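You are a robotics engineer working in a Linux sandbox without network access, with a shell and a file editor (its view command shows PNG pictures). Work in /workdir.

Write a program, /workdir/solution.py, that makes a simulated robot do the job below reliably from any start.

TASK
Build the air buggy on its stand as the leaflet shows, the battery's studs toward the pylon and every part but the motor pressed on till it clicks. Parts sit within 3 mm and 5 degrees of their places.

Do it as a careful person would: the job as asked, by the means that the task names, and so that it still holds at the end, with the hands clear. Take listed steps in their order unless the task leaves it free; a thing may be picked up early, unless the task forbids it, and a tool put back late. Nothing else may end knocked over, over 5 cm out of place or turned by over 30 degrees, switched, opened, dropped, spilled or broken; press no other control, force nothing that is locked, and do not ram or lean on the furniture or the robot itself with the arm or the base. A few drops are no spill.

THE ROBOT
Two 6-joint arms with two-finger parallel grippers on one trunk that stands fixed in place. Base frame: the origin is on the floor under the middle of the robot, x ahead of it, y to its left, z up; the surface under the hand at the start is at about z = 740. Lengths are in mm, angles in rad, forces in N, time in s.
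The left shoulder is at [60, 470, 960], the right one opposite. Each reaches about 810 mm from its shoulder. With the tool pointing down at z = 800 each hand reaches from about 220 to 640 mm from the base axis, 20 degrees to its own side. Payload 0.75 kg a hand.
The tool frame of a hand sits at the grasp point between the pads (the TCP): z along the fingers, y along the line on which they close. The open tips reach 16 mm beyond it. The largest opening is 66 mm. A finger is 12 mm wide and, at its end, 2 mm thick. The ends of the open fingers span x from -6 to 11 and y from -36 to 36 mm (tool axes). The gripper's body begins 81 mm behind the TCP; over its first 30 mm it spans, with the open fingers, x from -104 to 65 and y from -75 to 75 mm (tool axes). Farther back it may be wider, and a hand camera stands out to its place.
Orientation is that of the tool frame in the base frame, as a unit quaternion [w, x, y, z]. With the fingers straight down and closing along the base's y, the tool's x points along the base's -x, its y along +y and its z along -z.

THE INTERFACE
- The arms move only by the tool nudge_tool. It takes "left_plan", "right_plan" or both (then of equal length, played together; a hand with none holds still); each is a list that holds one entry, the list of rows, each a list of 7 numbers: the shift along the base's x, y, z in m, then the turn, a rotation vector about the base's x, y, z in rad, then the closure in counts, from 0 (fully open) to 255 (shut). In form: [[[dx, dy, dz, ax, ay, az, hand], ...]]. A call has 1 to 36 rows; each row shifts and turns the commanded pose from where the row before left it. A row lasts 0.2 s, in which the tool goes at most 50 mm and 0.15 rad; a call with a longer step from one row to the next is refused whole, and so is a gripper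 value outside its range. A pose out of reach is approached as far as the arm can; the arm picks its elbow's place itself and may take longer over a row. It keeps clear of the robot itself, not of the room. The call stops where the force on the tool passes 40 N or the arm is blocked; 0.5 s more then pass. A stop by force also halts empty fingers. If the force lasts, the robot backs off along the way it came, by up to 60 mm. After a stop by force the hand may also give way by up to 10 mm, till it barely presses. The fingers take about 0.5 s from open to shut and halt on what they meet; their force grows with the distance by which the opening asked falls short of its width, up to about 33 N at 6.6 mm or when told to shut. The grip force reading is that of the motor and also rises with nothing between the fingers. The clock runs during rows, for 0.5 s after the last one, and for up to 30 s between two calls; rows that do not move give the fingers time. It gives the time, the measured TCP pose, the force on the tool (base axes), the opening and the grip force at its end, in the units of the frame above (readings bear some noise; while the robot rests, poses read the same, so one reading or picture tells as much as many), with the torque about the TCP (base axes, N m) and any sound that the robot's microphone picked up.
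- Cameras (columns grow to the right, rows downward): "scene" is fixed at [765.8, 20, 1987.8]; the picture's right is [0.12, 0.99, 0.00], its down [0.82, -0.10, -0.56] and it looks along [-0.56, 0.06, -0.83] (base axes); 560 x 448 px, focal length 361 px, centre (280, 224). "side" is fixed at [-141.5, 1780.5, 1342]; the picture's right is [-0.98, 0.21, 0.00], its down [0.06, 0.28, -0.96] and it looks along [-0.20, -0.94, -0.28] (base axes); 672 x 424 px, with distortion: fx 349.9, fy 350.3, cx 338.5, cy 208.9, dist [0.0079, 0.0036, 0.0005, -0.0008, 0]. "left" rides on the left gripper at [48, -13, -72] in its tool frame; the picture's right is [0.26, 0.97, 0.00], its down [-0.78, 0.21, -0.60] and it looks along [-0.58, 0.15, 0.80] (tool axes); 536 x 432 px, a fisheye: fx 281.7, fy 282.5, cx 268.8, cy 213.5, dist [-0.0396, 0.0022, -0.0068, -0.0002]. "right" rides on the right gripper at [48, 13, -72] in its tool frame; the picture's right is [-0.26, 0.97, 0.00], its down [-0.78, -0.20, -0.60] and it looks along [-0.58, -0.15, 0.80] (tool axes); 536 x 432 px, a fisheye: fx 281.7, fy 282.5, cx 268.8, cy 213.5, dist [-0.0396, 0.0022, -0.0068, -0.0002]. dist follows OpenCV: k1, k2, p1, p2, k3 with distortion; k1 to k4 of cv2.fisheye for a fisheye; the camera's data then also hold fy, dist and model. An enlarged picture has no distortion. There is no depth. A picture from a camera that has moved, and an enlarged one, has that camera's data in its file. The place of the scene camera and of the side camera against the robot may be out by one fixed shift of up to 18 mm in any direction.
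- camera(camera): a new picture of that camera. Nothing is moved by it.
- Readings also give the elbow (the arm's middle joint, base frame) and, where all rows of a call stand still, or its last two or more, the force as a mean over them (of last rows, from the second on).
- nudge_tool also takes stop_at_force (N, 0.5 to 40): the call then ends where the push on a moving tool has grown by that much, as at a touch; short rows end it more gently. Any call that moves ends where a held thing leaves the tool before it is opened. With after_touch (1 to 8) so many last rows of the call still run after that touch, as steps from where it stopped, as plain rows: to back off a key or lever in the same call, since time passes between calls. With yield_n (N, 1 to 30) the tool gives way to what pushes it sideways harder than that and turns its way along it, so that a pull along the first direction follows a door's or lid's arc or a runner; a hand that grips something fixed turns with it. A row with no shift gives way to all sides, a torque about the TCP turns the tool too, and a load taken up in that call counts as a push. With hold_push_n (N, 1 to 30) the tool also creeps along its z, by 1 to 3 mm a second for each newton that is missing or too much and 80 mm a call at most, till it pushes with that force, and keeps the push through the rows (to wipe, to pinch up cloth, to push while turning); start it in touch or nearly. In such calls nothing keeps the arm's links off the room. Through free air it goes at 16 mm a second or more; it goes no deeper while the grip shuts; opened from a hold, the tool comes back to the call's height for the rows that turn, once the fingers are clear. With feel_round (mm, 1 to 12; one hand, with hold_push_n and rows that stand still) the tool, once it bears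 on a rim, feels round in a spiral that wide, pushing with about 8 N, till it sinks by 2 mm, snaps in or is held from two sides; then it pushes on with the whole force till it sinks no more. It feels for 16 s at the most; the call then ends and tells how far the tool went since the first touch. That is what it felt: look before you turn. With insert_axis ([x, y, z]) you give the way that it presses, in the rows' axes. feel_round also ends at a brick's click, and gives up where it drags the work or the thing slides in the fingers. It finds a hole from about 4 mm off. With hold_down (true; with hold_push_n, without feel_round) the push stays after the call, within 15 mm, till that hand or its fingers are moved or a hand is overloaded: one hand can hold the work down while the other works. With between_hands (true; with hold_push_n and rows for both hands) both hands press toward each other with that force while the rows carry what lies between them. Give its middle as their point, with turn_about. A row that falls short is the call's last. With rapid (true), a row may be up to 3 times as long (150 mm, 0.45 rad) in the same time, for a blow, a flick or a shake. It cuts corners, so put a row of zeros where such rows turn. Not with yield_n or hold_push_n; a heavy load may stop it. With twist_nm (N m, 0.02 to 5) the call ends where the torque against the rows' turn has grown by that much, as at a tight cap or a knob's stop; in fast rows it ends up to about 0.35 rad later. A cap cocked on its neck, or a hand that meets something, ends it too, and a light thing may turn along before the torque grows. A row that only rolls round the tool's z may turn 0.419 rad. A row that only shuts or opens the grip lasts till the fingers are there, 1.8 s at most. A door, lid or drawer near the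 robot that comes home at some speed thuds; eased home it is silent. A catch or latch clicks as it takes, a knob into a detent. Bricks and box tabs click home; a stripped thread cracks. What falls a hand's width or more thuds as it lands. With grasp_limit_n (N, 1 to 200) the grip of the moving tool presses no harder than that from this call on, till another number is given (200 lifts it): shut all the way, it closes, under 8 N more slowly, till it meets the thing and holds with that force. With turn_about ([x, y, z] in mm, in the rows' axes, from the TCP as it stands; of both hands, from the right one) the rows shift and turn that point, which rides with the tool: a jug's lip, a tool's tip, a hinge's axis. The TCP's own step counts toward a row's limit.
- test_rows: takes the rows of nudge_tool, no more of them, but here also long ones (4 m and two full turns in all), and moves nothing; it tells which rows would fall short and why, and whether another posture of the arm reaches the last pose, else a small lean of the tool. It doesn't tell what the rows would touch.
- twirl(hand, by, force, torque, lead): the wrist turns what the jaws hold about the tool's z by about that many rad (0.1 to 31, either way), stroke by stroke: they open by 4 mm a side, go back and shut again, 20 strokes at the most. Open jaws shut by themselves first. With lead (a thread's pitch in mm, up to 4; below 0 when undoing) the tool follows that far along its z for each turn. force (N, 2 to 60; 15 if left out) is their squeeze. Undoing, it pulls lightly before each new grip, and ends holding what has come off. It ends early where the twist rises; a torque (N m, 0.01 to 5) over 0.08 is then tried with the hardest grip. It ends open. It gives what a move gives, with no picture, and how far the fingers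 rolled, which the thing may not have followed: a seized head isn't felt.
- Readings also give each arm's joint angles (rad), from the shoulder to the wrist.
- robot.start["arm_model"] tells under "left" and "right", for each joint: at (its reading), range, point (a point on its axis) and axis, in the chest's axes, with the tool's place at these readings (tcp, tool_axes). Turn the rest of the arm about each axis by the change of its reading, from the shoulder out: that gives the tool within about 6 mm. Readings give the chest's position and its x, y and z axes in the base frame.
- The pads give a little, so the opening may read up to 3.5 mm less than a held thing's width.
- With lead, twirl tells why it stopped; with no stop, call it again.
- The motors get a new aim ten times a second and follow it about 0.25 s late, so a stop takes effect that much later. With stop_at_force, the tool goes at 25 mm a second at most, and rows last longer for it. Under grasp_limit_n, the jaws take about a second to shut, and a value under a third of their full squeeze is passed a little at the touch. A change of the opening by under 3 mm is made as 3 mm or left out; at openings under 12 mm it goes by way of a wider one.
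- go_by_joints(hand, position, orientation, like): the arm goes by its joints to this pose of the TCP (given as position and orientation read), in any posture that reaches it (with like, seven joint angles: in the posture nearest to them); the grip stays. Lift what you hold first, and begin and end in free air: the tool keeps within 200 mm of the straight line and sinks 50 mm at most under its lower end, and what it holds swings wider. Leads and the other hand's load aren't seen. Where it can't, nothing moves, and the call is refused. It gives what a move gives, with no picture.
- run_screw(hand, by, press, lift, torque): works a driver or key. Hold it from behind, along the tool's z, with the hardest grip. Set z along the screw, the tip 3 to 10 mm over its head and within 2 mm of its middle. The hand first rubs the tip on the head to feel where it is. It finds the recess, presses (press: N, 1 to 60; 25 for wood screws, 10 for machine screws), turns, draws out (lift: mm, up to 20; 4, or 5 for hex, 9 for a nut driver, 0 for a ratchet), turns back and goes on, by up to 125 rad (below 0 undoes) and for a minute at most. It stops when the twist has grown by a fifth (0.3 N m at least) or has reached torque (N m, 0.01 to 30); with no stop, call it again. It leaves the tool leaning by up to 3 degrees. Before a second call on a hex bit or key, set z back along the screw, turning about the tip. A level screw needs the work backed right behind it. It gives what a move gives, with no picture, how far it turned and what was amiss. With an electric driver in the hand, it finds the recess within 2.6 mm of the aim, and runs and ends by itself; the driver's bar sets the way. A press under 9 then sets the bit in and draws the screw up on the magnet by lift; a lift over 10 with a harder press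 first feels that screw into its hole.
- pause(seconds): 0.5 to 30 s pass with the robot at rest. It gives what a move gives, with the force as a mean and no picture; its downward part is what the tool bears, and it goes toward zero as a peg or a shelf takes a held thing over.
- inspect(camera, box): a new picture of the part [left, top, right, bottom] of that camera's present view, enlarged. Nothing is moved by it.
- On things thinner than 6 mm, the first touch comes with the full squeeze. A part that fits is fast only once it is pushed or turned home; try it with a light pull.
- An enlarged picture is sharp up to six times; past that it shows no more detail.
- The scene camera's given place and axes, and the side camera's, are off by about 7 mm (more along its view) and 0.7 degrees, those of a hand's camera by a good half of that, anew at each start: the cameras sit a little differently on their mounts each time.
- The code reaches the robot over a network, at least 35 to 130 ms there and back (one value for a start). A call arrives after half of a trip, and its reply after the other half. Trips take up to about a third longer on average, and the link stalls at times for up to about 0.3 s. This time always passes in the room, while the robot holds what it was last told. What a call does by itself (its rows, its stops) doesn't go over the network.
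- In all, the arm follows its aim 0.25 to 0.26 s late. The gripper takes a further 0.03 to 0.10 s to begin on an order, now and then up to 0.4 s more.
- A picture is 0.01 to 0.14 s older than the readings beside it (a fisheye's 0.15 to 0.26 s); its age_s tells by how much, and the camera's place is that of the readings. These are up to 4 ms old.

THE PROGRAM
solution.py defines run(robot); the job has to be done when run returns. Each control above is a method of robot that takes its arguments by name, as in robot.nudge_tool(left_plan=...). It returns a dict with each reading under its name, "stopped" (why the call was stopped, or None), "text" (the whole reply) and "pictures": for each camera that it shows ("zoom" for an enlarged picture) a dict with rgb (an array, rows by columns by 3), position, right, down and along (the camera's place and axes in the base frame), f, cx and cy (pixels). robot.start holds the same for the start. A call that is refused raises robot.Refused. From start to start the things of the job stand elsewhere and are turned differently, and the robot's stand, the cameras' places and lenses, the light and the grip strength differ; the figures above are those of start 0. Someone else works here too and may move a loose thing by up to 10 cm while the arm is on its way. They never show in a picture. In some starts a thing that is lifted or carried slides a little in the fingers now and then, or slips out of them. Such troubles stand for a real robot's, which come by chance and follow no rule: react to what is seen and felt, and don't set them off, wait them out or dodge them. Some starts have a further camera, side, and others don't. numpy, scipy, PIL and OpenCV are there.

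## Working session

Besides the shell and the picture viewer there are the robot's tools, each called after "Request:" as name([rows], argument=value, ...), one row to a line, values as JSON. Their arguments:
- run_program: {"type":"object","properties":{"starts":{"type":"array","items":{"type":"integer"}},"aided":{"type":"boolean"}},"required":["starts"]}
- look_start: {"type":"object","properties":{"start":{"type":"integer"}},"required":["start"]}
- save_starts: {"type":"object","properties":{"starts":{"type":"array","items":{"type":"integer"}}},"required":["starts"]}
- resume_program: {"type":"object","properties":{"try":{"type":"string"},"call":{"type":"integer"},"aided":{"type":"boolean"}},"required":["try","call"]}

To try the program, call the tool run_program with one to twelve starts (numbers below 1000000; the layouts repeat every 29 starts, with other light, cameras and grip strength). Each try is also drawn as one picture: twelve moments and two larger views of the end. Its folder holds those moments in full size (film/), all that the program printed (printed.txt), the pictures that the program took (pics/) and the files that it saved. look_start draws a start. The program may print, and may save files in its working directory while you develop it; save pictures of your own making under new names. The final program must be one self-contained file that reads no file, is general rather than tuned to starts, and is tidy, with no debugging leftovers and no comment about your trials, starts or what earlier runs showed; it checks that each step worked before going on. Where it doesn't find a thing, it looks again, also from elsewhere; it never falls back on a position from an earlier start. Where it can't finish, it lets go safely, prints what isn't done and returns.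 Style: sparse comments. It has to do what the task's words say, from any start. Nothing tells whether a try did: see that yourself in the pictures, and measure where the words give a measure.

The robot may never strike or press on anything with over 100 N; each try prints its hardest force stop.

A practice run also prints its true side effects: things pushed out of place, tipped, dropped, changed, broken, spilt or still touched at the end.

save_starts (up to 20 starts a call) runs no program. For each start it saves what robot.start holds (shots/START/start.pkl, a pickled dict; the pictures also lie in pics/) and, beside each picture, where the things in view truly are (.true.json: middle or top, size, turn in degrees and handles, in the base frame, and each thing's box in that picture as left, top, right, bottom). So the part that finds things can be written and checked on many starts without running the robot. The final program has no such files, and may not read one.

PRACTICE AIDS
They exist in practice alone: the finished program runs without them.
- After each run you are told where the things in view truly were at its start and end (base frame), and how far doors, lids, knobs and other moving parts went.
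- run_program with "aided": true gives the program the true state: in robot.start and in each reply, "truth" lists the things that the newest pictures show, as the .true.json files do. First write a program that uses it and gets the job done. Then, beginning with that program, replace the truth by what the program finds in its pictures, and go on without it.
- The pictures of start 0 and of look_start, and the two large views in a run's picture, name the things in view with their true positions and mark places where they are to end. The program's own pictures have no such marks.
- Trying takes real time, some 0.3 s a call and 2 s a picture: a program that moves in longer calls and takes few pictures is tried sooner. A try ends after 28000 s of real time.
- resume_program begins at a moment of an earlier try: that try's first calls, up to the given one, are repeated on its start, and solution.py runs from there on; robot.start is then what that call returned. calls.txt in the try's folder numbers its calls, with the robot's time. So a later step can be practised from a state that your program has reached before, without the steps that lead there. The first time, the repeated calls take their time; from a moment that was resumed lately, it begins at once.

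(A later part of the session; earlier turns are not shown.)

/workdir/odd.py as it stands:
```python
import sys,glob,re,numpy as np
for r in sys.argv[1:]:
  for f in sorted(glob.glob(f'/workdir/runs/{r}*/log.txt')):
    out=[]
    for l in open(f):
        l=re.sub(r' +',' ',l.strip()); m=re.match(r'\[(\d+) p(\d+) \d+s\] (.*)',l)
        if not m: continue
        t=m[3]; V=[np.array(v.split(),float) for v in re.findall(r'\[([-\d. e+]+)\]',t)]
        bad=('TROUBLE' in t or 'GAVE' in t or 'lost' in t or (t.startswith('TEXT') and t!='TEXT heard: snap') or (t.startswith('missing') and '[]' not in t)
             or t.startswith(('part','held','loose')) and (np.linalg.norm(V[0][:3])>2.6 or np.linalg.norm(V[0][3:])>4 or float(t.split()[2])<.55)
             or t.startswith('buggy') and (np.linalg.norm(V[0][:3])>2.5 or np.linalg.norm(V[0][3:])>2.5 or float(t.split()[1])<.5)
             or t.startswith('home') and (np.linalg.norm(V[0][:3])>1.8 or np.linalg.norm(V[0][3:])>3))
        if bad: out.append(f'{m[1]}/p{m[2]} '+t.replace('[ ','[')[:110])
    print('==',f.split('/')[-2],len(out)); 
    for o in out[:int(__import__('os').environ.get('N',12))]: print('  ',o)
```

Request:
run_program(starts=[165,147,115,116,117,121,122,123,125,126,127,194])

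```text
start 165: the program ran to its end; ended at 1844 s after 986 calls; force stops 0; side effects: none; picture: runs/058_start165/film.png
truly, at the start (base frame, mm): buggy motor middle [500.0, -180.0, 780.0], turned 0.0 degrees; buggy wheel middle [385.0, 227.0, 786.0], turned -90.0 degrees; buggy wheel middle [385.0, 151.0, 786.0], turned -90.0 degrees; buggy wheel middle [447.0, 227.0, 786.0], turned -90.0 degrees; buggy wheel middle [447.0, 151.0, 786.0], turned -90.0 degrees; motor pylon middle [570.0, -190.0, 791.0], turned -90.0 degrees; motor clamp middle [500.0, -265.0, 773.0], turned -90.0 degrees; buggy propeller middle [570.0, -270.0, 785.0], turned -90.0 degrees; purple block battery middle [425.0, -195.0, 774.0], turned -90.0 degrees; buggy cab middle [550.0, 190.0, 788.0], turned -90.0 degrees; roof beacon middle [435.0, -275.0, 783.0], turned -90.0 degrees; buggy switch middle [365.0, -190.0, 780.0], turned -90.0 degrees; buggy bumper middle [370.0, -265.0, 772.0], turned 0.0 degrees; front right axle middle [448.0, -83.0, 787.0], turned to 0.0 degrees (shut 0.0, open 360.0); buggy chassis middle [480.0, -32.0, 795.0], turned -90.0 degrees; air buggy board middle [475.0, -25.0, 768.0], turned -90.0 degrees
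truly, at the end (base frame, mm): buggy motor middle [481.0, 41.0, 852.0], turned -1.0 degrees; buggy wheel middle [443.0, -83.0, 787.0], turned -91.0 degrees; buggy wheel middle [444.0, 33.0, 787.0], turned 89.0 degrees; buggy wheel middle [516.0, -84.0, 787.0], turned 89.0 degrees; buggy wheel middle [517.0, 32.0, 787.0], turned -91.0 degrees; motor pylon middle [481.0, 36.0, 824.0], turned -91.0 degrees; motor clamp middle [481.0, 36.0, 855.0], turned 90.0 degrees; buggy propeller middle [479.0, 59.0, 848.0], turned 179.0 degrees; purple block battery middle [480.0, -26.0, 806.0], turned -90.0 degrees; buggy cab middle [480.0, -26.0, 821.0], turned -90.0 degrees; roof beacon middle [480.0, -15.0, 851.0], turned 86.0 degrees; buggy switch middle [480.0, -80.0, 812.0], turned 89.0 degrees; buggy bumper middle [479.0, -115.0, 804.0], turned -91.0 degrees; front right axle middle [447.0, -83.0, 787.0], turned to -14.2 degrees (shut 0.0, open 360.0)
truly, parts that move: front right axle turns from 0 (shut) to 360 (open) degrees: 0 at the start, -16.5 to 0.2 on the way, -14.2 at the end; rear right axle turns from 0 (shut) to 360 (open) degrees: 0 at the start, -18 to 0 on the way, -13 at the end; rear left axle turns from 0 (shut) to 360 (open) degrees: -0 at the start, -18.3 to 0.1 on the way, -9.1 at the end; front left axle turns from 0 (shut) to 360 (open) degrees: -0 at the start, -0.4 to 28 on the way, 27.9 at the end

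start 147: the program ran to its end; ended at 1739 s after 943 calls; force stops 0; side effects: none; picture: runs/058_start147/film.png
truly, at the start (base frame, mm): buggy motor middle [450.0, -280.0, 780.0], turned 0.0 degrees; buggy wheel middle [335.0, 127.0, 786.0], turned -90.0 degrees; buggy wheel middle [335.0, 51.0, 786.0], turned -90.0 degrees; buggy wheel middle [397.0, 127.0, 786.0], turned -90.0 degrees; buggy wheel middle [397.0, 51.0, 786.0], turned -90.0 degrees; motor pylon middle [520.0, -290.0, 791.0], turned -90.0 degrees; motor clamp middle [450.0, -365.0, 773.0], turned -90.0 degrees; buggy propeller middle [520.0, -370.0, 785.0], turned -90.0 degrees; purple block battery middle [375.0, -295.0, 774.0], turned -90.0 degrees; buggy cab middle [500.0, 90.0, 788.0], turned -90.0 degrees; roof beacon middle [385.0, -375.0, 783.0], turned -90.0 degrees; buggy switch middle [315.0, -290.0, 780.0], turned -90.0 degrees; buggy bumper middle [320.0, -365.0, 772.0], turned 0.0 degrees; rear right axle middle [398.0, -67.0, 787.0], turned to 0.0 degrees (shut 0.0, open 360.0); buggy chassis middle [430.0, -132.0, 795.0], turned -90.0 degrees; air buggy board middle [425.0, -125.0, 768.0], turned -90.0 degrees
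truly, at the end (base frame, mm): buggy motor middle [429.0, -60.0, 852.0], turned 0.0 degrees; buggy wheel middle [466.0, -68.0, 787.0], turned 90.0 degrees; buggy wheel middle [467.0, -184.0, 787.0], turned -90.0 degrees; buggy wheel middle [393.0, -68.0, 787.0], turned -90.0 degrees; buggy wheel middle [394.0, -184.0, 787.0], turned 90.0 degrees; motor pylon middle [430.0, -64.0, 824.0], turned -90.0 degrees; motor clamp middle [430.0, -64.0, 855.0], turned -90.0 degrees; buggy propeller middle [426.0, -42.0, 848.0], turned -180.0 degrees; purple block battery middle [430.0, -126.0, 806.0], turned -89.0 degrees; buggy cab middle [430.0, -126.0, 821.0], turned -89.0 degrees; roof beacon middle [430.0, -115.0, 851.0], turned -59.0 degrees; buggy switch middle [430.0, -180.0, 812.0], turned -90.0 degrees; buggy bumper middle [431.0, -215.0, 804.0], turned -90.0 degrees; front right axle middle [398.0, -184.0, 787.0], turned to -9.8 degrees (shut 0.0, open 360.0); buggy chassis middle [430.0, -133.0, 795.0], turned -90.0 degrees; air buggy board middle [425.0, -126.0, 768.0], turned -90.0 degrees
truly, parts that move: rear right axle turns from 0 (shut) to 360 (open) degrees: 0 at the start, -1.7 to 3.5 on the way, 3.2 at the end; front right axle turns from 0 (shut) to 360 (open) degrees: 0 at the start, -11 to 0 on the way, -9.8 at the end; rear left axle turns from 0 (shut) to 360 (open) degrees: -0 at the start, -0 to 25.6 on the way, 14.8 at the end; front left axle turns from 0 (shut) to 360 (open) degrees: -0 at the start, -21 to -0 on the way, -21 at the end

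start 115: the program ran to its end; ended at 1702 s after 970 calls; force stops 0; side effects: none; picture: runs/058_start115/film.png
truly, at the start (base frame, mm): buggy motor middle [450.0, -280.0, 780.0], turned 0.0 degrees; buggy wheel middle [335.0, 127.0, 786.0], turned -90.0 degrees; buggy wheel middle [335.0, 51.0, 786.0], turned -90.0 degrees; buggy wheel middle [397.0, 127.0, 786.0], turned -90.0 degrees; buggy wheel middle [397.0, 51.0, 786.0], turned -90.0 degrees; motor pylon middle [520.0, -290.0, 791.0], turned -90.0 degrees; motor clamp middle [450.0, -365.0, 773.0], turned -90.0 degrees; buggy propeller middle [520.0, -370.0, 785.0], turned -90.0 degrees; purple block battery middle [375.0, -295.0, 774.0], turned -90.0 degrees; buggy cab middle [500.0, 90.0, 788.0], turned -90.0 degrees; roof beacon middle [385.0, -375.0, 783.0], turned -90.0 degrees; buggy switch middle [315.0, -290.0, 780.0], turned -90.0 degrees; buggy bumper middle [320.0, -365.0, 772.0], turned 0.0 degrees; rear right axle middle [398.0, -67.0, 787.0], turned to 0.0 degrees (shut 0.0, open 360.0); buggy chassis middle [430.0, -132.0, 795.0], turned -90.0 degrees; front right axle middle [398.0, -183.0, 787.0], turned to 0.0 degrees (shut 0.0, open 360.0)
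truly, at the end (base frame, mm): buggy motor middle [429.0, -60.0, 852.0], turned 0.0 degrees; buggy wheel middle [466.0, -68.0, 787.0], turned 90.0 degrees; buggy wheel middle [466.0, -184.0, 787.0], turned -90.0 degrees; buggy wheel middle [393.0, -69.0, 787.0], turned -90.0 degrees; buggy wheel middle [393.0, -185.0, 787.0], turned 90.0 degrees; motor pylon middle [430.0, -65.0, 824.0], turned -90.0 degrees; motor clamp middle [430.0, -65.0, 855.0], turned -90.0 degrees; buggy propeller middle [426.0, -42.0, 848.0], turned 180.0 degrees; purple block battery middle [430.0, -127.0, 806.0], turned -90.0 degrees; buggy cab middle [430.0, -127.0, 821.0], turned -89.0 degrees; roof beacon middle [430.0, -116.0, 851.0], turned -59.0 degrees; buggy switch middle [430.0, -181.0, 812.0], turned -90.0 degrees; buggy bumper middle [430.0, -216.0, 804.0], turned -90.0 degrees; front right axle middle [397.0, -185.0, 787.0], turned to -4.5 degrees (shut 0.0, open 360.0); buggy chassis middle [430.0, -133.0, 795.0], turned -90.0 degrees; air buggy board middle [425.0, -126.0, 768.0], turned -90.0 degrees
truly, parts that move: rear right axle turns from 0 (shut) to 360 (open) degrees: 0 at the start, -0.2 to 10.6 on the way, 10.6 at the end; front right axle turns from 0 (shut) to 360 (open) degrees: 0 at the start, -7.5 to 0 on the way, -4.5 at the end; rear left axle turns from 0 (shut) to 360 (open) degrees: -0 at the start, -0 to 23 on the way, 22 at the end; front left axle turns from 0 (shut) to 360 (open) degrees: -0 at the start, -0 to 4.5 on the way, 3.3 at the end

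start 116: the program ran to its end; ended at 1775 s after 956 calls; force stops 0; side effects: none; picture: runs/058_start116/film.png
truly, at the start (base frame, mm): buggy motor middle [450.0, -130.0, 780.0], turned 0.0 degrees; buggy wheel middle [335.0, 277.0, 786.0], turned -90.0 degrees; buggy wheel middle [335.0, 201.0, 786.0], turned -90.0 degrees; buggy wheel middle [397.0, 277.0, 786.0], turned -90.0 degrees; buggy wheel middle [397.0, 201.0, 786.0], turned -90.0 degrees; motor pylon middle [520.0, -140.0, 791.0], turned -90.0 degrees; motor clamp middle [450.0, -215.0, 773.0], turned -90.0 degrees; buggy propeller middle [520.0, -220.0, 785.0], turned -90.0 degrees; purple block battery middle [375.0, -145.0, 774.0], turned -90.0 degrees; buggy cab middle [500.0, 240.0, 788.0], turned -90.0 degrees; roof beacon middle [385.0, -225.0, 783.0], turned -90.0 degrees; buggy switch middle [315.0, -140.0, 780.0], turned -90.0 degrees; buggy bumper middle [320.0, -215.0, 772.0], turned 0.0 degrees; front right axle middle [398.0, -33.0, 787.0], turned to 0.0 degrees (shut 0.0, open 360.0); rear right axle middle [398.0, 83.0, 787.0], turned to 0.0 degrees (shut 0.0, open 360.0); buggy chassis middle [430.0, 18.0, 795.0], turned -90.0 degrees
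truly, at the end (base frame, mm): buggy motor middle [429.0, 91.0, 852.0], turned -1.0 degrees; buggy wheel middle [466.0, -34.0, 787.0], turned 90.0 degrees; buggy wheel middle [393.0, 82.0, 787.0], turned 90.0 degrees; buggy wheel middle [393.0, -34.0, 787.0], turned -90.0 degrees; buggy wheel middle [466.0, 82.0, 787.0], turned -90.0 degrees; motor pylon middle [430.0, 86.0, 824.0], turned -91.0 degrees; motor clamp middle [430.0, 86.0, 855.0], turned 90.0 degrees; buggy propeller middle [427.0, 108.0, 847.0], turned 179.0 degrees; purple block battery middle [430.0, 24.0, 806.0], turned -90.0 degrees; buggy cab middle [430.0, 24.0, 821.0], turned -90.0 degrees; roof beacon middle [429.0, 35.0, 851.0], turned 150.0 degrees; buggy switch middle [430.0, -30.0, 812.0], turned 90.0 degrees; buggy bumper middle [430.0, -65.0, 804.0], turned -90.0 degrees
truly, parts that move: front right axle turns from 0 (shut) to 360 (open) degrees: 0 at the start, -16.8 to 0 on the way, -13.3 at the end; rear right axle turns from 0 (shut) to 360 (open) degrees: 0 at the start, -7.2 to 0 on the way, -6.8 at the end; front left axle turns from 0 (shut) to 360 (open) degrees: -0 at the start, -12 to -0 on the way, -7.6 at the end; rear left axle turns from 0 (shut) to 360 (open) degrees: -0 at the start, -0 to 28.2 on the way, 25.5 at the end

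start 117: the program ran to its end; ended at 1814 s after 987 calls; force stops 0; side effects: none; picture: runs/058_start117/film.png
truly, at the start (base frame, mm): buggy motor middle [450.0, -180.0, 780.0], turned 0.0 degrees; buggy wheel middle [335.0, 227.0, 786.0], turned -90.0 degrees; buggy wheel middle [335.0, 151.0, 786.0], turned -90.0 degrees; buggy wheel middle [397.0, 227.0, 786.0], turned -90.0 degrees; buggy wheel middle [397.0, 151.0, 786.0], turned -90.0 degrees; motor pylon middle [520.0, -190.0, 791.0], turned -90.0 degrees; motor clamp middle [450.0, -265.0, 773.0], turned -90.0 degrees; buggy propeller middle [520.0, -270.0, 785.0], turned -90.0 degrees; purple block battery middle [375.0, -195.0, 774.0], turned -90.0 degrees; buggy cab middle [500.0, 190.0, 788.0], turned -90.0 degrees; roof beacon middle [385.0, -275.0, 783.0], turned -90.0 degrees; buggy switch middle [315.0, -190.0, 780.0], turned -90.0 degrees; buggy bumper middle [320.0, -265.0, 772.0], turned 0.0 degrees; rear right axle middle [398.0, 33.0, 787.0], turned to 0.0 degrees (shut 0.0, open 360.0); buggy chassis middle [430.0, -32.0, 795.0], turned -90.0 degrees; front right axle middle [398.0, -83.0, 787.0], turned to 0.0 degrees (shut 0.0, open 360.0)
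truly, at the end (base frame, mm): buggy motor middle [431.0, 41.0, 852.0], turned -1.0 degrees; buggy wheel middle [393.0, -83.0, 787.0], turned -90.0 degrees; buggy wheel middle [394.0, 33.0, 787.0], turned 90.0 degrees; buggy wheel middle [466.0, -84.0, 787.0], turned 90.0 degrees; buggy wheel middle [467.0, 32.0, 787.0], turned -90.0 degrees; motor pylon middle [431.0, 37.0, 824.0], turned -91.0 degrees; motor clamp middle [431.0, 37.0, 855.0], turned 90.0 degrees; buggy propeller middle [429.0, 59.0, 848.0], turned 179.0 degrees; purple block battery middle [430.0, -25.0, 806.0], turned -90.0 degrees; buggy cab middle [430.0, -25.0, 821.0], turned -90.0 degrees; roof beacon middle [430.0, -14.0, 851.0], turned 116.0 degrees; buggy switch middle [430.0, -79.0, 812.0], turned -90.0 degrees; buggy bumper middle [430.0, -114.0, 804.0], turned -90.0 degrees; front right axle middle [397.0, -83.0, 787.0], turned to -18.8 degrees (shut 0.0, open 360.0)
truly, parts that move: rear right axle turns from 0 (shut) to 360 (open) degrees: 0 at the start, -2 to 7.9 on the way, 7.9 at the end; front right axle turns from 0 (shut) to 360 (open) degrees: 0 at the start, -20 to 0.1 on the way, -18.8 at the end; front left axle turns from 0 (shut) to 360 (open) degrees: -0 at the start, -0 to 17 on the way, 10.3 at the end; rear left axle turns from 0 (shut) to 360 (open) degrees: -0 at the start, -15.3 to 1.2 on the way, -15.3 at the end

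start 121: the program ran to its end; ended at 1742 s after 989 calls; force stops 0; side effects: none; picture: runs/058_start121/film.png
truly, at the start (base frame, mm): buggy motor middle [450.0, -280.0, 780.0], turned 0.0 degrees; buggy wheel middle [335.0, 127.0, 786.0], turned -90.0 degrees; buggy wheel middle [335.0, 51.0, 786.0], turned -90.0 degrees; buggy wheel middle [397.0, 127.0, 786.0], turned -90.0 degrees; buggy wheel middle [397.0, 51.0, 786.0], turned -90.0 degrees; motor pylon middle [520.0, -290.0, 791.0], turned -90.0 degrees; motor clamp middle [450.0, -365.0, 773.0], turned -90.0 degrees; buggy propeller middle [520.0, -370.0, 785.0], turned -90.0 degrees; purple block battery middle [375.0, -295.0, 774.0], turned -90.0 degrees; buggy cab middle [500.0, 90.0, 788.0], turned -90.0 degrees; roof beacon middle [385.0, -375.0, 783.0], turned -90.0 degrees; buggy switch middle [315.0, -290.0, 780.0], turned -90.0 degrees; buggy bumper middle [320.0, -365.0, 772.0], turned 0.0 degrees; buggy chassis middle [430.0, -132.0, 795.0], turned -90.0 degrees; front right axle middle [398.0, -183.0, 787.0], turned to 0.0 degrees (shut 0.0, open 360.0); air buggy board middle [425.0, -125.0, 768.0], turned -90.0 degrees
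truly, at the end (base frame, mm): buggy motor middle [429.0, -60.0, 852.0], turned 0.0 degrees; buggy wheel middle [466.0, -68.0, 787.0], turned 90.0 degrees; buggy wheel middle [466.0, -184.0, 787.0], turned -90.0 degrees; buggy wheel middle [393.0, -68.0, 787.0], turned -90.0 degrees; buggy wheel middle [393.0, -184.0, 787.0], turned 90.0 degrees; motor pylon middle [430.0, -64.0, 824.0], turned -90.0 degrees; motor clamp middle [430.0, -64.0, 855.0], turned -90.0 degrees; buggy propeller middle [427.0, -42.0, 847.0], turned -180.0 degrees; purple block battery middle [430.0, -126.0, 806.0], turned -90.0 degrees; buggy cab middle [430.0, -126.0, 821.0], turned -90.0 degrees; roof beacon middle [430.0, -115.0, 851.0], turned -61.0 degrees; buggy switch middle [430.0, -180.0, 812.0], turned -89.0 degrees; buggy bumper middle [430.0, -215.0, 804.0], turned -90.0 degrees; front right axle middle [397.0, -184.0, 787.0], turned to -5.9 degrees (shut 0.0, open 360.0); buggy chassis middle [430.0, -133.0, 795.0], turned -90.0 degrees; air buggy board middle [425.0, -125.0, 768.0], turned -90.0 degrees
truly, parts that move: front right axle turns from 0 (shut) to 360 (open) degrees: 0 at the start, -7.4 to 0 on the way, -5.9 at the end; rear right axle turns from 0 (shut) to 360 (open) degrees: 0 at the start, -3.8 to 0 on the way, -3.8 at the end; rear left axle turns from 0 (shut) to 360 (open) degrees: -0 at the start, -2 to 45.7 on the way, 39.3 at the end; front left axle turns from 0 (shut) to 360 (open) degrees: -0 at the start, -0 to 10.6 on the way, 2.3 at the end

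start 122: the program ran to its end; ended at 1619 s after 938 calls; force stops 0; side effects: none; picture: runs/058_start122/film.png
truly, at the start (base frame, mm): buggy motor middle [450.0, -230.0, 780.0], turned 0.0 degrees; buggy wheel middle [335.0, 177.0, 786.0], turned -90.0 degrees; buggy wheel middle [335.0, 101.0, 786.0], turned -90.0 degrees; buggy wheel middle [397.0, 177.0, 786.0], turned -90.0 degrees; buggy wheel middle [397.0, 101.0, 786.0], turned -90.0 degrees; motor pylon middle [520.0, -240.0, 791.0], turned -90.0 degrees; motor clamp middle [450.0, -315.0, 773.0], turned -90.0 degrees; buggy propeller middle [520.0, -320.0, 785.0], turned -90.0 degrees; purple block battery middle [375.0, -245.0, 774.0], turned -90.0 degrees; buggy cab middle [500.0, 140.0, 788.0], turned -90.0 degrees; roof beacon middle [385.0, -325.0, 783.0], turned -90.0 degrees; buggy switch middle [315.0, -240.0, 780.0], turned -90.0 degrees; buggy bumper middle [320.0, -315.0, 772.0], turned 0.0 degrees; rear right axle middle [398.0, -17.0, 787.0], turned to 0.0 degrees (shut 0.0, open 360.0); buggy chassis middle [430.0, -82.0, 795.0], turned -90.0 degrees; air buggy board middle [425.0, -75.0, 768.0], turned -90.0 degrees
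truly, at the end (base frame, mm): buggy motor middle [429.0, -10.0, 852.0], turned 0.0 degrees; buggy wheel middle [393.0, -134.0, 787.0], turned -90.0 degrees; buggy wheel middle [466.0, -134.0, 787.0], turned -90.0 degrees; buggy wheel middle [393.0, -18.0, 787.0], turned -90.0 degrees; buggy wheel middle [466.0, -18.0, 787.0], turned -90.0 degrees; motor pylon middle [430.0, -14.0, 824.0], turned -90.0 degrees; motor clamp middle [430.0, -14.0, 855.0], turned 90.0 degrees; buggy propeller middle [426.0, 8.0, 848.0], turned 180.0 degrees; purple block battery middle [430.0, -76.0, 806.0], turned -89.0 degrees; buggy cab middle [430.0, -76.0, 821.0], turned -90.0 degrees; roof beacon middle [430.0, -65.0, 851.0], turned 179.0 degrees; buggy switch middle [430.0, -130.0, 812.0], turned -90.0 degrees; buggy bumper middle [430.0, -165.0, 804.0], turned -90.0 degrees; front right axle middle [397.0, -134.0, 787.0], turned to 12.7 degrees (shut 0.0, open 360.0); buggy chassis middle [430.0, -82.0, 795.0], turned -90.0 degrees
truly, parts that move: rear right axle turns from 0 (shut) to 360 (open) degrees: 0 at the start, -3.1 to 16.2 on the way, 14.4 at the end; front right axle turns from 0 (shut) to 360 (open) degrees: 0 at the start, 0 to 12.7 on the way, 12.7 at the end; front left axle turns from 0 (shut) to 360 (open) degrees: -0 at the start, -1.6 to 5.8 on the way, 5.2 at the end; rear left axle turns from 0 (shut) to 360 (open) degrees: -0 at the start, -0.2 to 15 on the way, 13.3 at the end

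start 123: the program ran to its end; ended at 1768 s after 1008 calls; force stops 0; side effects: none; picture: runs/058_start123/film.png
truly, at the start (base frame, mm): buggy motor middle [450.0, -130.0, 780.0], turned 0.0 degrees; buggy wheel middle [335.0, 277.0, 786.0], turned -90.0 degrees; buggy wheel middle [335.0, 201.0, 786.0], turned -90.0 degrees; buggy wheel middle [397.0, 277.0, 786.0], turned -90.0 degrees; buggy wheel middle [397.0, 201.0, 786.0], turned -90.0 degrees; motor pylon middle [520.0, -140.0, 791.0], turned -90.0 degrees; motor clamp middle [450.0, -215.0, 773.0], turned -90.0 degrees; buggy propeller middle [520.0, -220.0, 785.0], turned -90.0 degrees; purple block battery middle [375.0, -145.0, 774.0], turned -90.0 degrees; buggy cab middle [500.0, 240.0, 788.0], turned -90.0 degrees; roof beacon middle [385.0, -225.0, 783.0], turned -90.0 degrees; buggy switch middle [315.0, -140.0, 780.0], turned -90.0 degrees; buggy bumper middle [320.0, -215.0, 772.0], turned 0.0 degrees; rear right axle middle [398.0, 83.0, 787.0], turned to 0.0 degrees (shut 0.0, open 360.0); buggy chassis middle [430.0, 18.0, 795.0], turned -90.0 degrees; air buggy board middle [425.0, 25.0, 768.0], turned -90.0 degrees
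truly, at the end (base frame, mm): buggy motor middle [430.0, 91.0, 852.0], turned 0.0 degrees; buggy wheel middle [466.0, -34.0, 787.0], turned 90.0 degrees; buggy wheel middle [393.0, 82.0, 787.0], turned 90.0 degrees; buggy wheel middle [393.0, -34.0, 787.0], turned -90.0 degrees; buggy wheel middle [466.0, 82.0, 787.0], turned -90.0 degrees; motor pylon middle [430.0, 86.0, 824.0], turned -90.0 degrees; motor clamp middle [430.0, 86.0, 855.0], turned 90.0 degrees; buggy propeller middle [428.0, 108.0, 847.0], turned 180.0 degrees; purple block battery middle [430.0, 24.0, 806.0], turned -91.0 degrees; buggy cab middle [430.0, 24.0, 821.0], turned -90.0 degrees; roof beacon middle [430.0, 35.0, 851.0], turned 93.0 degrees; buggy switch middle [430.0, -30.0, 812.0], turned 90.0 degrees; buggy bumper middle [430.0, -65.0, 804.0], turned 90.0 degrees; rear right axle middle [397.0, 82.0, 787.0], turned to 13.3 degrees (shut 0.0, open 360.0)
truly, parts that move: rear right axle turns from 0 (shut) to 360 (open) degrees: 0 at the start, 0 to 13.9 on the way, 13.3 at the end; front right axle turns from 0 (shut) to 360 (open) degrees: 0 at the start, 0 to 9.3 on the way, 7.9 at the end; front left axle turns from 0 (shut) to 360 (open) degrees: -0 at the start, -14.9 to 0.2 on the way, -13.5 at the end; rear left axle turns from 0 (shut) to 360 (open) degrees: -0 at the start, -3.1 to 8.8 on the way, 6.8 at the end

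start 125: the program ran to its end; ended at 1737 s after 984 calls; force stops 0; side effects: none; picture: runs/058_start125/film.png
truly, at the start (base frame, mm): buggy motor middle [450.0, -130.0, 780.0], turned 0.0 degrees; buggy wheel middle [335.0, 277.0, 786.0], turned -90.0 degrees; buggy wheel middle [335.0, 201.0, 786.0], turned -90.0 degrees; buggy wheel middle [397.0, 277.0, 786.0], turned -90.0 degrees; buggy wheel middle [397.0, 201.0, 786.0], turned -90.0 degrees; motor pylon middle [520.0, -140.0, 791.0], turned -90.0 degrees; motor clamp middle [450.0, -215.0, 773.0], turned -90.0 degrees; buggy propeller middle [520.0, -220.0, 785.0], turned -90.0 degrees; purple block battery middle [375.0, -145.0, 774.0], turned -90.0 degrees; buggy cab middle [500.0, 240.0, 788.0], turned -90.0 degrees; roof beacon middle [385.0, -225.0, 783.0], turned -90.0 degrees; buggy switch middle [315.0, -140.0, 780.0], turned -90.0 degrees; buggy bumper middle [320.0, -215.0, 772.0], turned 0.0 degrees; front right axle middle [398.0, -33.0, 787.0], turned to 0.0 degrees (shut 0.0, open 360.0); buggy chassis middle [430.0, 18.0, 795.0], turned -90.0 degrees; rear right axle middle [398.0, 83.0, 787.0], turned to 0.0 degrees (shut 0.0, open 360.0)
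truly, at the end (base frame, mm): buggy motor middle [429.0, 91.0, 852.0], turned 0.0 degrees; buggy wheel middle [466.0, -34.0, 787.0], turned 90.0 degrees; buggy wheel middle [393.0, 82.0, 787.0], turned 90.0 degrees; buggy wheel middle [393.0, -34.0, 787.0], turned -90.0 degrees; buggy wheel middle [466.0, 82.0, 787.0], turned -90.0 degrees; motor pylon middle [430.0, 86.0, 824.0], turned -91.0 degrees; motor clamp middle [430.0, 86.0, 855.0], turned 90.0 degrees; buggy propeller middle [427.0, 108.0, 848.0], turned -180.0 degrees; purple block battery middle [430.0, 24.0, 806.0], turned -91.0 degrees; buggy cab middle [430.0, 24.0, 821.0], turned -90.0 degrees; roof beacon middle [430.0, 35.0, 851.0], turned 137.0 degrees; buggy switch middle [430.0, -30.0, 812.0], turned 91.0 degrees; buggy bumper middle [430.0, -65.0, 804.0], turned 90.0 degrees
truly, parts that move: front right axle turns from 0 (shut) to 360 (open) degrees: 0 at the start, 0 to 16.6 on the way, 15.5 at the end; rear right axle turns from 0 (shut) to 360 (open) degrees: 0 at the start, 0 to 15.6 on the way, 14.9 at the end; front left axle turns from 0 (shut) to 360 (open) degrees: -0 at the start, -13.5 to 2.2 on the way, -12.1 at the end; rear left axle turns from 0 (shut) to 360 (open) degrees: -0 at the start, -0 to 9.9 on the way, 9.1 at the end

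start 126: the program ran to its end; ended at 1827 s after 994 calls; force stops 0; side effects: none; picture: runs/058_start126/film.png
truly, at the start (base frame, mm): buggy motor middle [450.0, -180.0, 780.0], turned 0.0 degrees; buggy wheel middle [335.0, 227.0, 786.0], turned -90.0 degrees; buggy wheel middle [335.0, 151.0, 786.0], turned -90.0 degrees; buggy wheel middle [397.0, 227.0, 786.0], turned -90.0 degrees; buggy wheel middle [397.0, 151.0, 786.0], turned -90.0 degrees; motor pylon middle [520.0, -190.0, 791.0], turned -90.0 degrees; motor clamp middle [450.0, -265.0, 773.0], turned -90.0 degrees; buggy propeller middle [520.0, -270.0, 785.0], turned -90.0 degrees; purple block battery middle [375.0, -195.0, 774.0], turned -90.0 degrees; buggy cab middle [500.0, 190.0, 788.0], turned -90.0 degrees; roof beacon middle [385.0, -275.0, 783.0], turned -90.0 degrees; buggy switch middle [315.0, -190.0, 780.0], turned -90.0 degrees; buggy bumper middle [320.0, -265.0, 772.0], turned 0.0 degrees; rear right axle middle [398.0, 33.0, 787.0], turned to 0.0 degrees (shut 0.0, open 360.0); buggy chassis middle [430.0, -32.0, 795.0], turned -90.0 degrees; front right axle middle [398.0, -83.0, 787.0], turned to 0.0 degrees (shut 0.0, open 360.0)
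truly, at the end (base frame, mm): buggy motor middle [429.0, 41.0, 852.0], turned 0.0 degrees; buggy wheel middle [393.0, -83.0, 787.0], turned -90.0 degrees; buggy wheel middle [393.0, 33.0, 787.0], turned 90.0 degrees; buggy wheel middle [466.0, -84.0, 787.0], turned 90.0 degrees; buggy wheel middle [466.0, 32.0, 787.0], turned -90.0 degrees; motor pylon middle [430.0, 36.0, 824.0], turned -90.0 degrees; motor clamp middle [430.0, 36.0, 855.0], turned 90.0 degrees; buggy propeller middle [427.0, 58.0, 848.0], turned 180.0 degrees; purple block battery middle [430.0, -26.0, 806.0], turned -90.0 degrees; buggy cab middle [430.0, -26.0, 821.0], turned -90.0 degrees; roof beacon middle [430.0, -15.0, 851.0], turned 93.0 degrees; buggy switch middle [430.0, -80.0, 812.0], turned -90.0 degrees; buggy bumper middle [430.0, -115.0, 804.0], turned -90.0 degrees; front right axle middle [397.0, -83.0, 787.0], turned to -33.4 degrees (shut 0.0, open 360.0)
truly, parts that move: rear right axle turns from 0 (shut) to 360 (open) degrees: 0 at the start, -0.1 to 29.8 on the way, 28.5 at the end; front right axle turns from 0 (shut) to 360 (open) degrees: 0 at the start, -34.6 to 0 on the way, -33.4 at the end; front left axle turns from 0 (shut) to 360 (open) degrees: -0 at the start, -2.5 to 21.7 on the way, 21.3 at the end; rear left axle turns from 0 (shut) to 360 (open) degrees: -0 at the start, -37.2 to 0.3 on the way, -37.2 at the end

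start 127: the program ran to its end; ended at 1891 s after 1041 calls; force stops 0; side effects: none; picture: runs/058_start127/film.png
truly, at the start (base frame, mm): buggy motor middle [450.0, -180.0, 780.0], turned 0.0 degrees; buggy wheel middle [335.0, 227.0, 786.0], turned -90.0 degrees; buggy wheel middle [335.0, 151.0, 786.0], turned -90.0 degrees; buggy wheel middle [397.0, 227.0, 786.0], turned -90.0 degrees; buggy wheel middle [397.0, 151.0, 786.0], turned -90.0 degrees; motor pylon middle [520.0, -190.0, 791.0], turned -90.0 degrees; motor clamp middle [450.0, -265.0, 773.0], turned -90.0 degrees; buggy propeller middle [520.0, -270.0, 785.0], turned -90.0 degrees; purple block battery middle [375.0, -195.0, 774.0], turned -90.0 degrees; buggy cab middle [500.0, 190.0, 788.0], turned -90.0 degrees; roof beacon middle [385.0, -275.0, 783.0], turned -90.0 degrees; buggy switch middle [315.0, -190.0, 780.0], turned -90.0 degrees; buggy bumper middle [320.0, -265.0, 772.0], turned 0.0 degrees; rear right axle middle [398.0, 33.0, 787.0], turned to 0.0 degrees (shut 0.0, open 360.0); buggy chassis middle [430.0, -32.0, 795.0], turned -90.0 degrees; air buggy board middle [425.0, -25.0, 768.0], turned -90.0 degrees
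truly, at the end (base frame, mm): buggy motor middle [429.0, 40.0, 852.0], turned 0.0 degrees; buggy wheel middle [393.0, -84.0, 787.0], turned -90.0 degrees; buggy wheel middle [393.0, 32.0, 787.0], turned 90.0 degrees; buggy wheel middle [466.0, -84.0, 787.0], turned 90.0 degrees; buggy wheel middle [466.0, 32.0, 787.0], turned -90.0 degrees; motor pylon middle [430.0, 36.0, 824.0], turned -90.0 degrees; motor clamp middle [430.0, 36.0, 855.0], turned 90.0 degrees; buggy propeller middle [434.0, 58.0, 852.0], turned 0.0 degrees; purple block battery middle [430.0, -26.0, 806.0], turned -89.0 degrees; buggy cab middle [430.0, -26.0, 821.0], turned -90.0 degrees; roof beacon middle [430.0, -15.0, 851.0], turned 92.0 degrees; buggy switch middle [430.0, -80.0, 812.0], turned -90.0 degrees; buggy bumper middle [430.0, -115.0, 804.0], turned 90.0 degrees; front right axle middle [397.0, -84.0, 787.0], turned to -12.9 degrees (shut 0.0, open 360.0)
truly, parts that move: rear right axle turns from 0 (shut) to 360 (open) degrees: 0 at the start, -2.1 to 32.1 on the way, 32.1 at the end; front right axle turns from 0 (shut) to 360 (open) degrees: 0 at the start, -14.4 to 5.1 on the way, -12.9 at the end; front left axle turns from 0 (shut) to 360 (open) degrees: -0 at the start, -8.8 to 0.1 on the way, -7.8 at the end; rear left axle turns from 0 (shut) to 360 (open) degrees: -0 at the start, -5.7 to 10.6 on the way, 7.8 at the end

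start 194: the program ran to its end; ended at 1808 s after 992 calls; force stops 0; side effects: none; picture: runs/058_start194/film.png
truly, at the start (base frame, mm): buggy motor middle [500.0, -180.0, 780.0], turned 0.0 degrees; buggy wheel middle [385.0, 227.0, 786.0], turned -90.0 degrees; buggy wheel middle [385.0, 151.0, 786.0], turned -90.0 degrees; buggy wheel middle [447.0, 227.0, 786.0], turned -90.0 degrees; buggy wheel middle [447.0, 151.0, 786.0], turned -90.0 degrees; motor pylon middle [570.0, -190.0, 791.0], turned -90.0 degrees; motor clamp middle [500.0, -265.0, 773.0], turned -90.0 degrees; buggy propeller middle [570.0, -270.0, 785.0], turned -90.0 degrees; purple block battery middle [425.0, -195.0, 774.0], turned -90.0 degrees; buggy cab middle [550.0, 190.0, 788.0], turned -90.0 degrees; roof beacon middle [435.0, -275.0, 783.0], turned -90.0 degrees; buggy switch middle [365.0, -190.0, 780.0], turned -90.0 degrees; buggy bumper middle [370.0, -265.0, 772.0], turned 0.0 degrees; buggy chassis middle [480.0, -32.0, 795.0], turned -90.0 degrees; air buggy board middle [475.0, -25.0, 768.0], turned -90.0 degrees
truly, at the end (base frame, mm): buggy motor middle [479.0, 40.0, 852.0], turned 0.0 degrees; buggy wheel middle [443.0, -84.0, 787.0], turned -90.0 degrees; buggy wheel middle [443.0, 32.0, 787.0], turned 90.0 degrees; buggy wheel middle [516.0, -84.0, 787.0], turned 90.0 degrees; buggy wheel middle [516.0, 32.0, 787.0], turned -90.0 degrees; motor pylon middle [480.0, 36.0, 824.0], turned -90.0 degrees; motor clamp middle [480.0, 36.0, 855.0], turned 90.0 degrees; buggy propeller middle [477.0, 58.0, 848.0], turned 180.0 degrees; purple block battery middle [480.0, -26.0, 806.0], turned -89.0 degrees; buggy cab middle [480.0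, -26.0, 821.0], turned -90.0 degrees; roof beacon middle [480.0, -15.0, 851.0], turned 107.0 degrees; buggy switch middle [480.0, -80.0, 812.0], turned 90.0 degrees; buggy bumper middle [480.0, -115.0, 804.0], turned -90.0 degrees
truly, parts that move: front right axle turns from 0 (shut) to 360 (open) degrees: 0 at the start, -16.3 to 1.4 on the way, -15.3 at the end; rear right axle turns from 0 (shut) to 360 (open) degrees: 0 at the start, -5.9 to 7.8 on the way, 5.9 at the end; rear left axle turns from 0 (shut) to 360 (open) degrees: -0 at the start, -2.2 to 14.2 on the way, 12.3 at the end; front left axle turns from 0 (shut) to 360 (open) degrees: -0 at the start, -14 to 0.3 on the way, -13.2 at the end
```

```bash
cd /workdir; cp solution.py dev/good_058.txt; for d in runs/058_*; do echo "$d snaps=$(grep -a -c 'snap' $d/log.txt) printed: $(cat $d/printed.txt | tail -2 | tr '\n' '|' | cut -c1-200)"; done; grep -a TROUBLE runs/058*/log.txt | cut -c1-200; N=20 python odd.py 058 | cut -c1-200 | head -60
```

```text
runs/058_start115 snaps=12 printed: 
runs/058_start116 snaps=12 printed: 
runs/058_start117 snaps=12 printed: 
runs/058_start121 snaps=12 printed: 
runs/058_start122 snaps=12 printed: 
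runs/058_start123 snaps=12 printed: 
runs/058_start125 snaps=12 printed: 
runs/058_start126 snaps=12 printed: 
runs/058_start127 snaps=12 printed: 
runs/058_start147 snaps=12 printed: 
runs/058_start165 snaps=12 printed: 
runs/058_start194 snaps=12 printed: 
runs/058_start121/log.txt:[524 p209 824s] TROUBLE the cab is not where it was
runs/058_start127/log.txt:[902 p291 1227s] TROUBLE the propeller is not where it was
== 058_start115 0
== 058_start116 0
== 058_start117 4
   338/p157 part wheel 0.86 [-3.98 0.47 0.87 0.01 -0.06 0.31]
   430/p171 part wheel 0.85 [-5.24 0.62 0.44 0.09 -0.02 0. ]
   779/p264 part motor 0.53 [-0.03 0.21 -0.21 0.06 0.12 0.53]
   866/p284 part propeller 0.76 [-0.3 0.02 -2.63 0.34 0.46 0.53]
== 058_start121 3
   524/p209 part cab 0.23 [-11.52 7.7 19.15 13.64 0.32 -1.59]
   524/p209 TROUBLE the cab is not where it was
   863/p300 part propeller 0.64 [-0.43 0.02 0.51 -0.13 4.17 -9.75]
== 058_start122 0
== 058_start123 1
   873/p284 part propeller 0.79 [-0.05 -0.06 0.15 0.02 -0.14 8.25]
== 058_start125 2
   409/p176 part wheel 0.81 [-2.44 -1.58 0.7 -0.01 0.02 0.01]
   890/p292 part propeller 0.75 [0.03 -0.15 -0.18 0.32 13.47 0.5 ]
== 058_start126 0
== 058_start127 15
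   228/p143 TEXT head pan, tilt: [0.108, 0.761] | heard: snap
   290/p153 TEXT head pan, tilt: [0.108, 0.761] | heard: snap
   385/p167 TEXT head pan, tilt: [0.108, 0.761] | heard: snap
   449/p175 part wheel 0.87 [-0.19 0.23 2.65 0.29 -0.29 -0.11]
   483/p181 TEXT head pan, tilt: [0.108, 0.761] | heard: snap
   550/p220 TEXT head pan, tilt: [0.108, 0.761] | heard: snap
   601/p230 TEXT head pan, tilt: [0.108, 0.761] | heard: snap
   661/p240 TEXT head pan, tilt: [0.108, 0.761] | heard: snap
   712/p250 TEXT head pan, tilt: [0.108, 0.761] | heard: snap
   762/p260 TEXT head pan, tilt: [0.108, 0.761] | heard: snap
   860/p283 TEXT head pan, tilt: [0.108, 0.761] | heard: snap
   902/p291 part propeller 0.03 [-9.16 -0.69 1.28 -0.33 0.22 -41.91]
   902/p291 TROUBLE the propeller is not where it was
   985/p331 TEXT head pan, tilt: [0.108, 0.761] | heard: snap
   1031/p341 TEXT head pan, tilt: [0.108, 0.761] | heard: snap
== 058_start147 3
   730/p255 part motor 0.53 [0.67 -0.07 0.69 -0.12 -5.25 0.08]
   824/p276 part propeller 0.63 [-0.39 -0.18 0.15 0.67 6.19 3.21]
   842/p279 part propeller 0.88 [0.21 1.17 0.19 -0.03 0.21 7.55]
== 058_start165 0
== 058_start194 0
```

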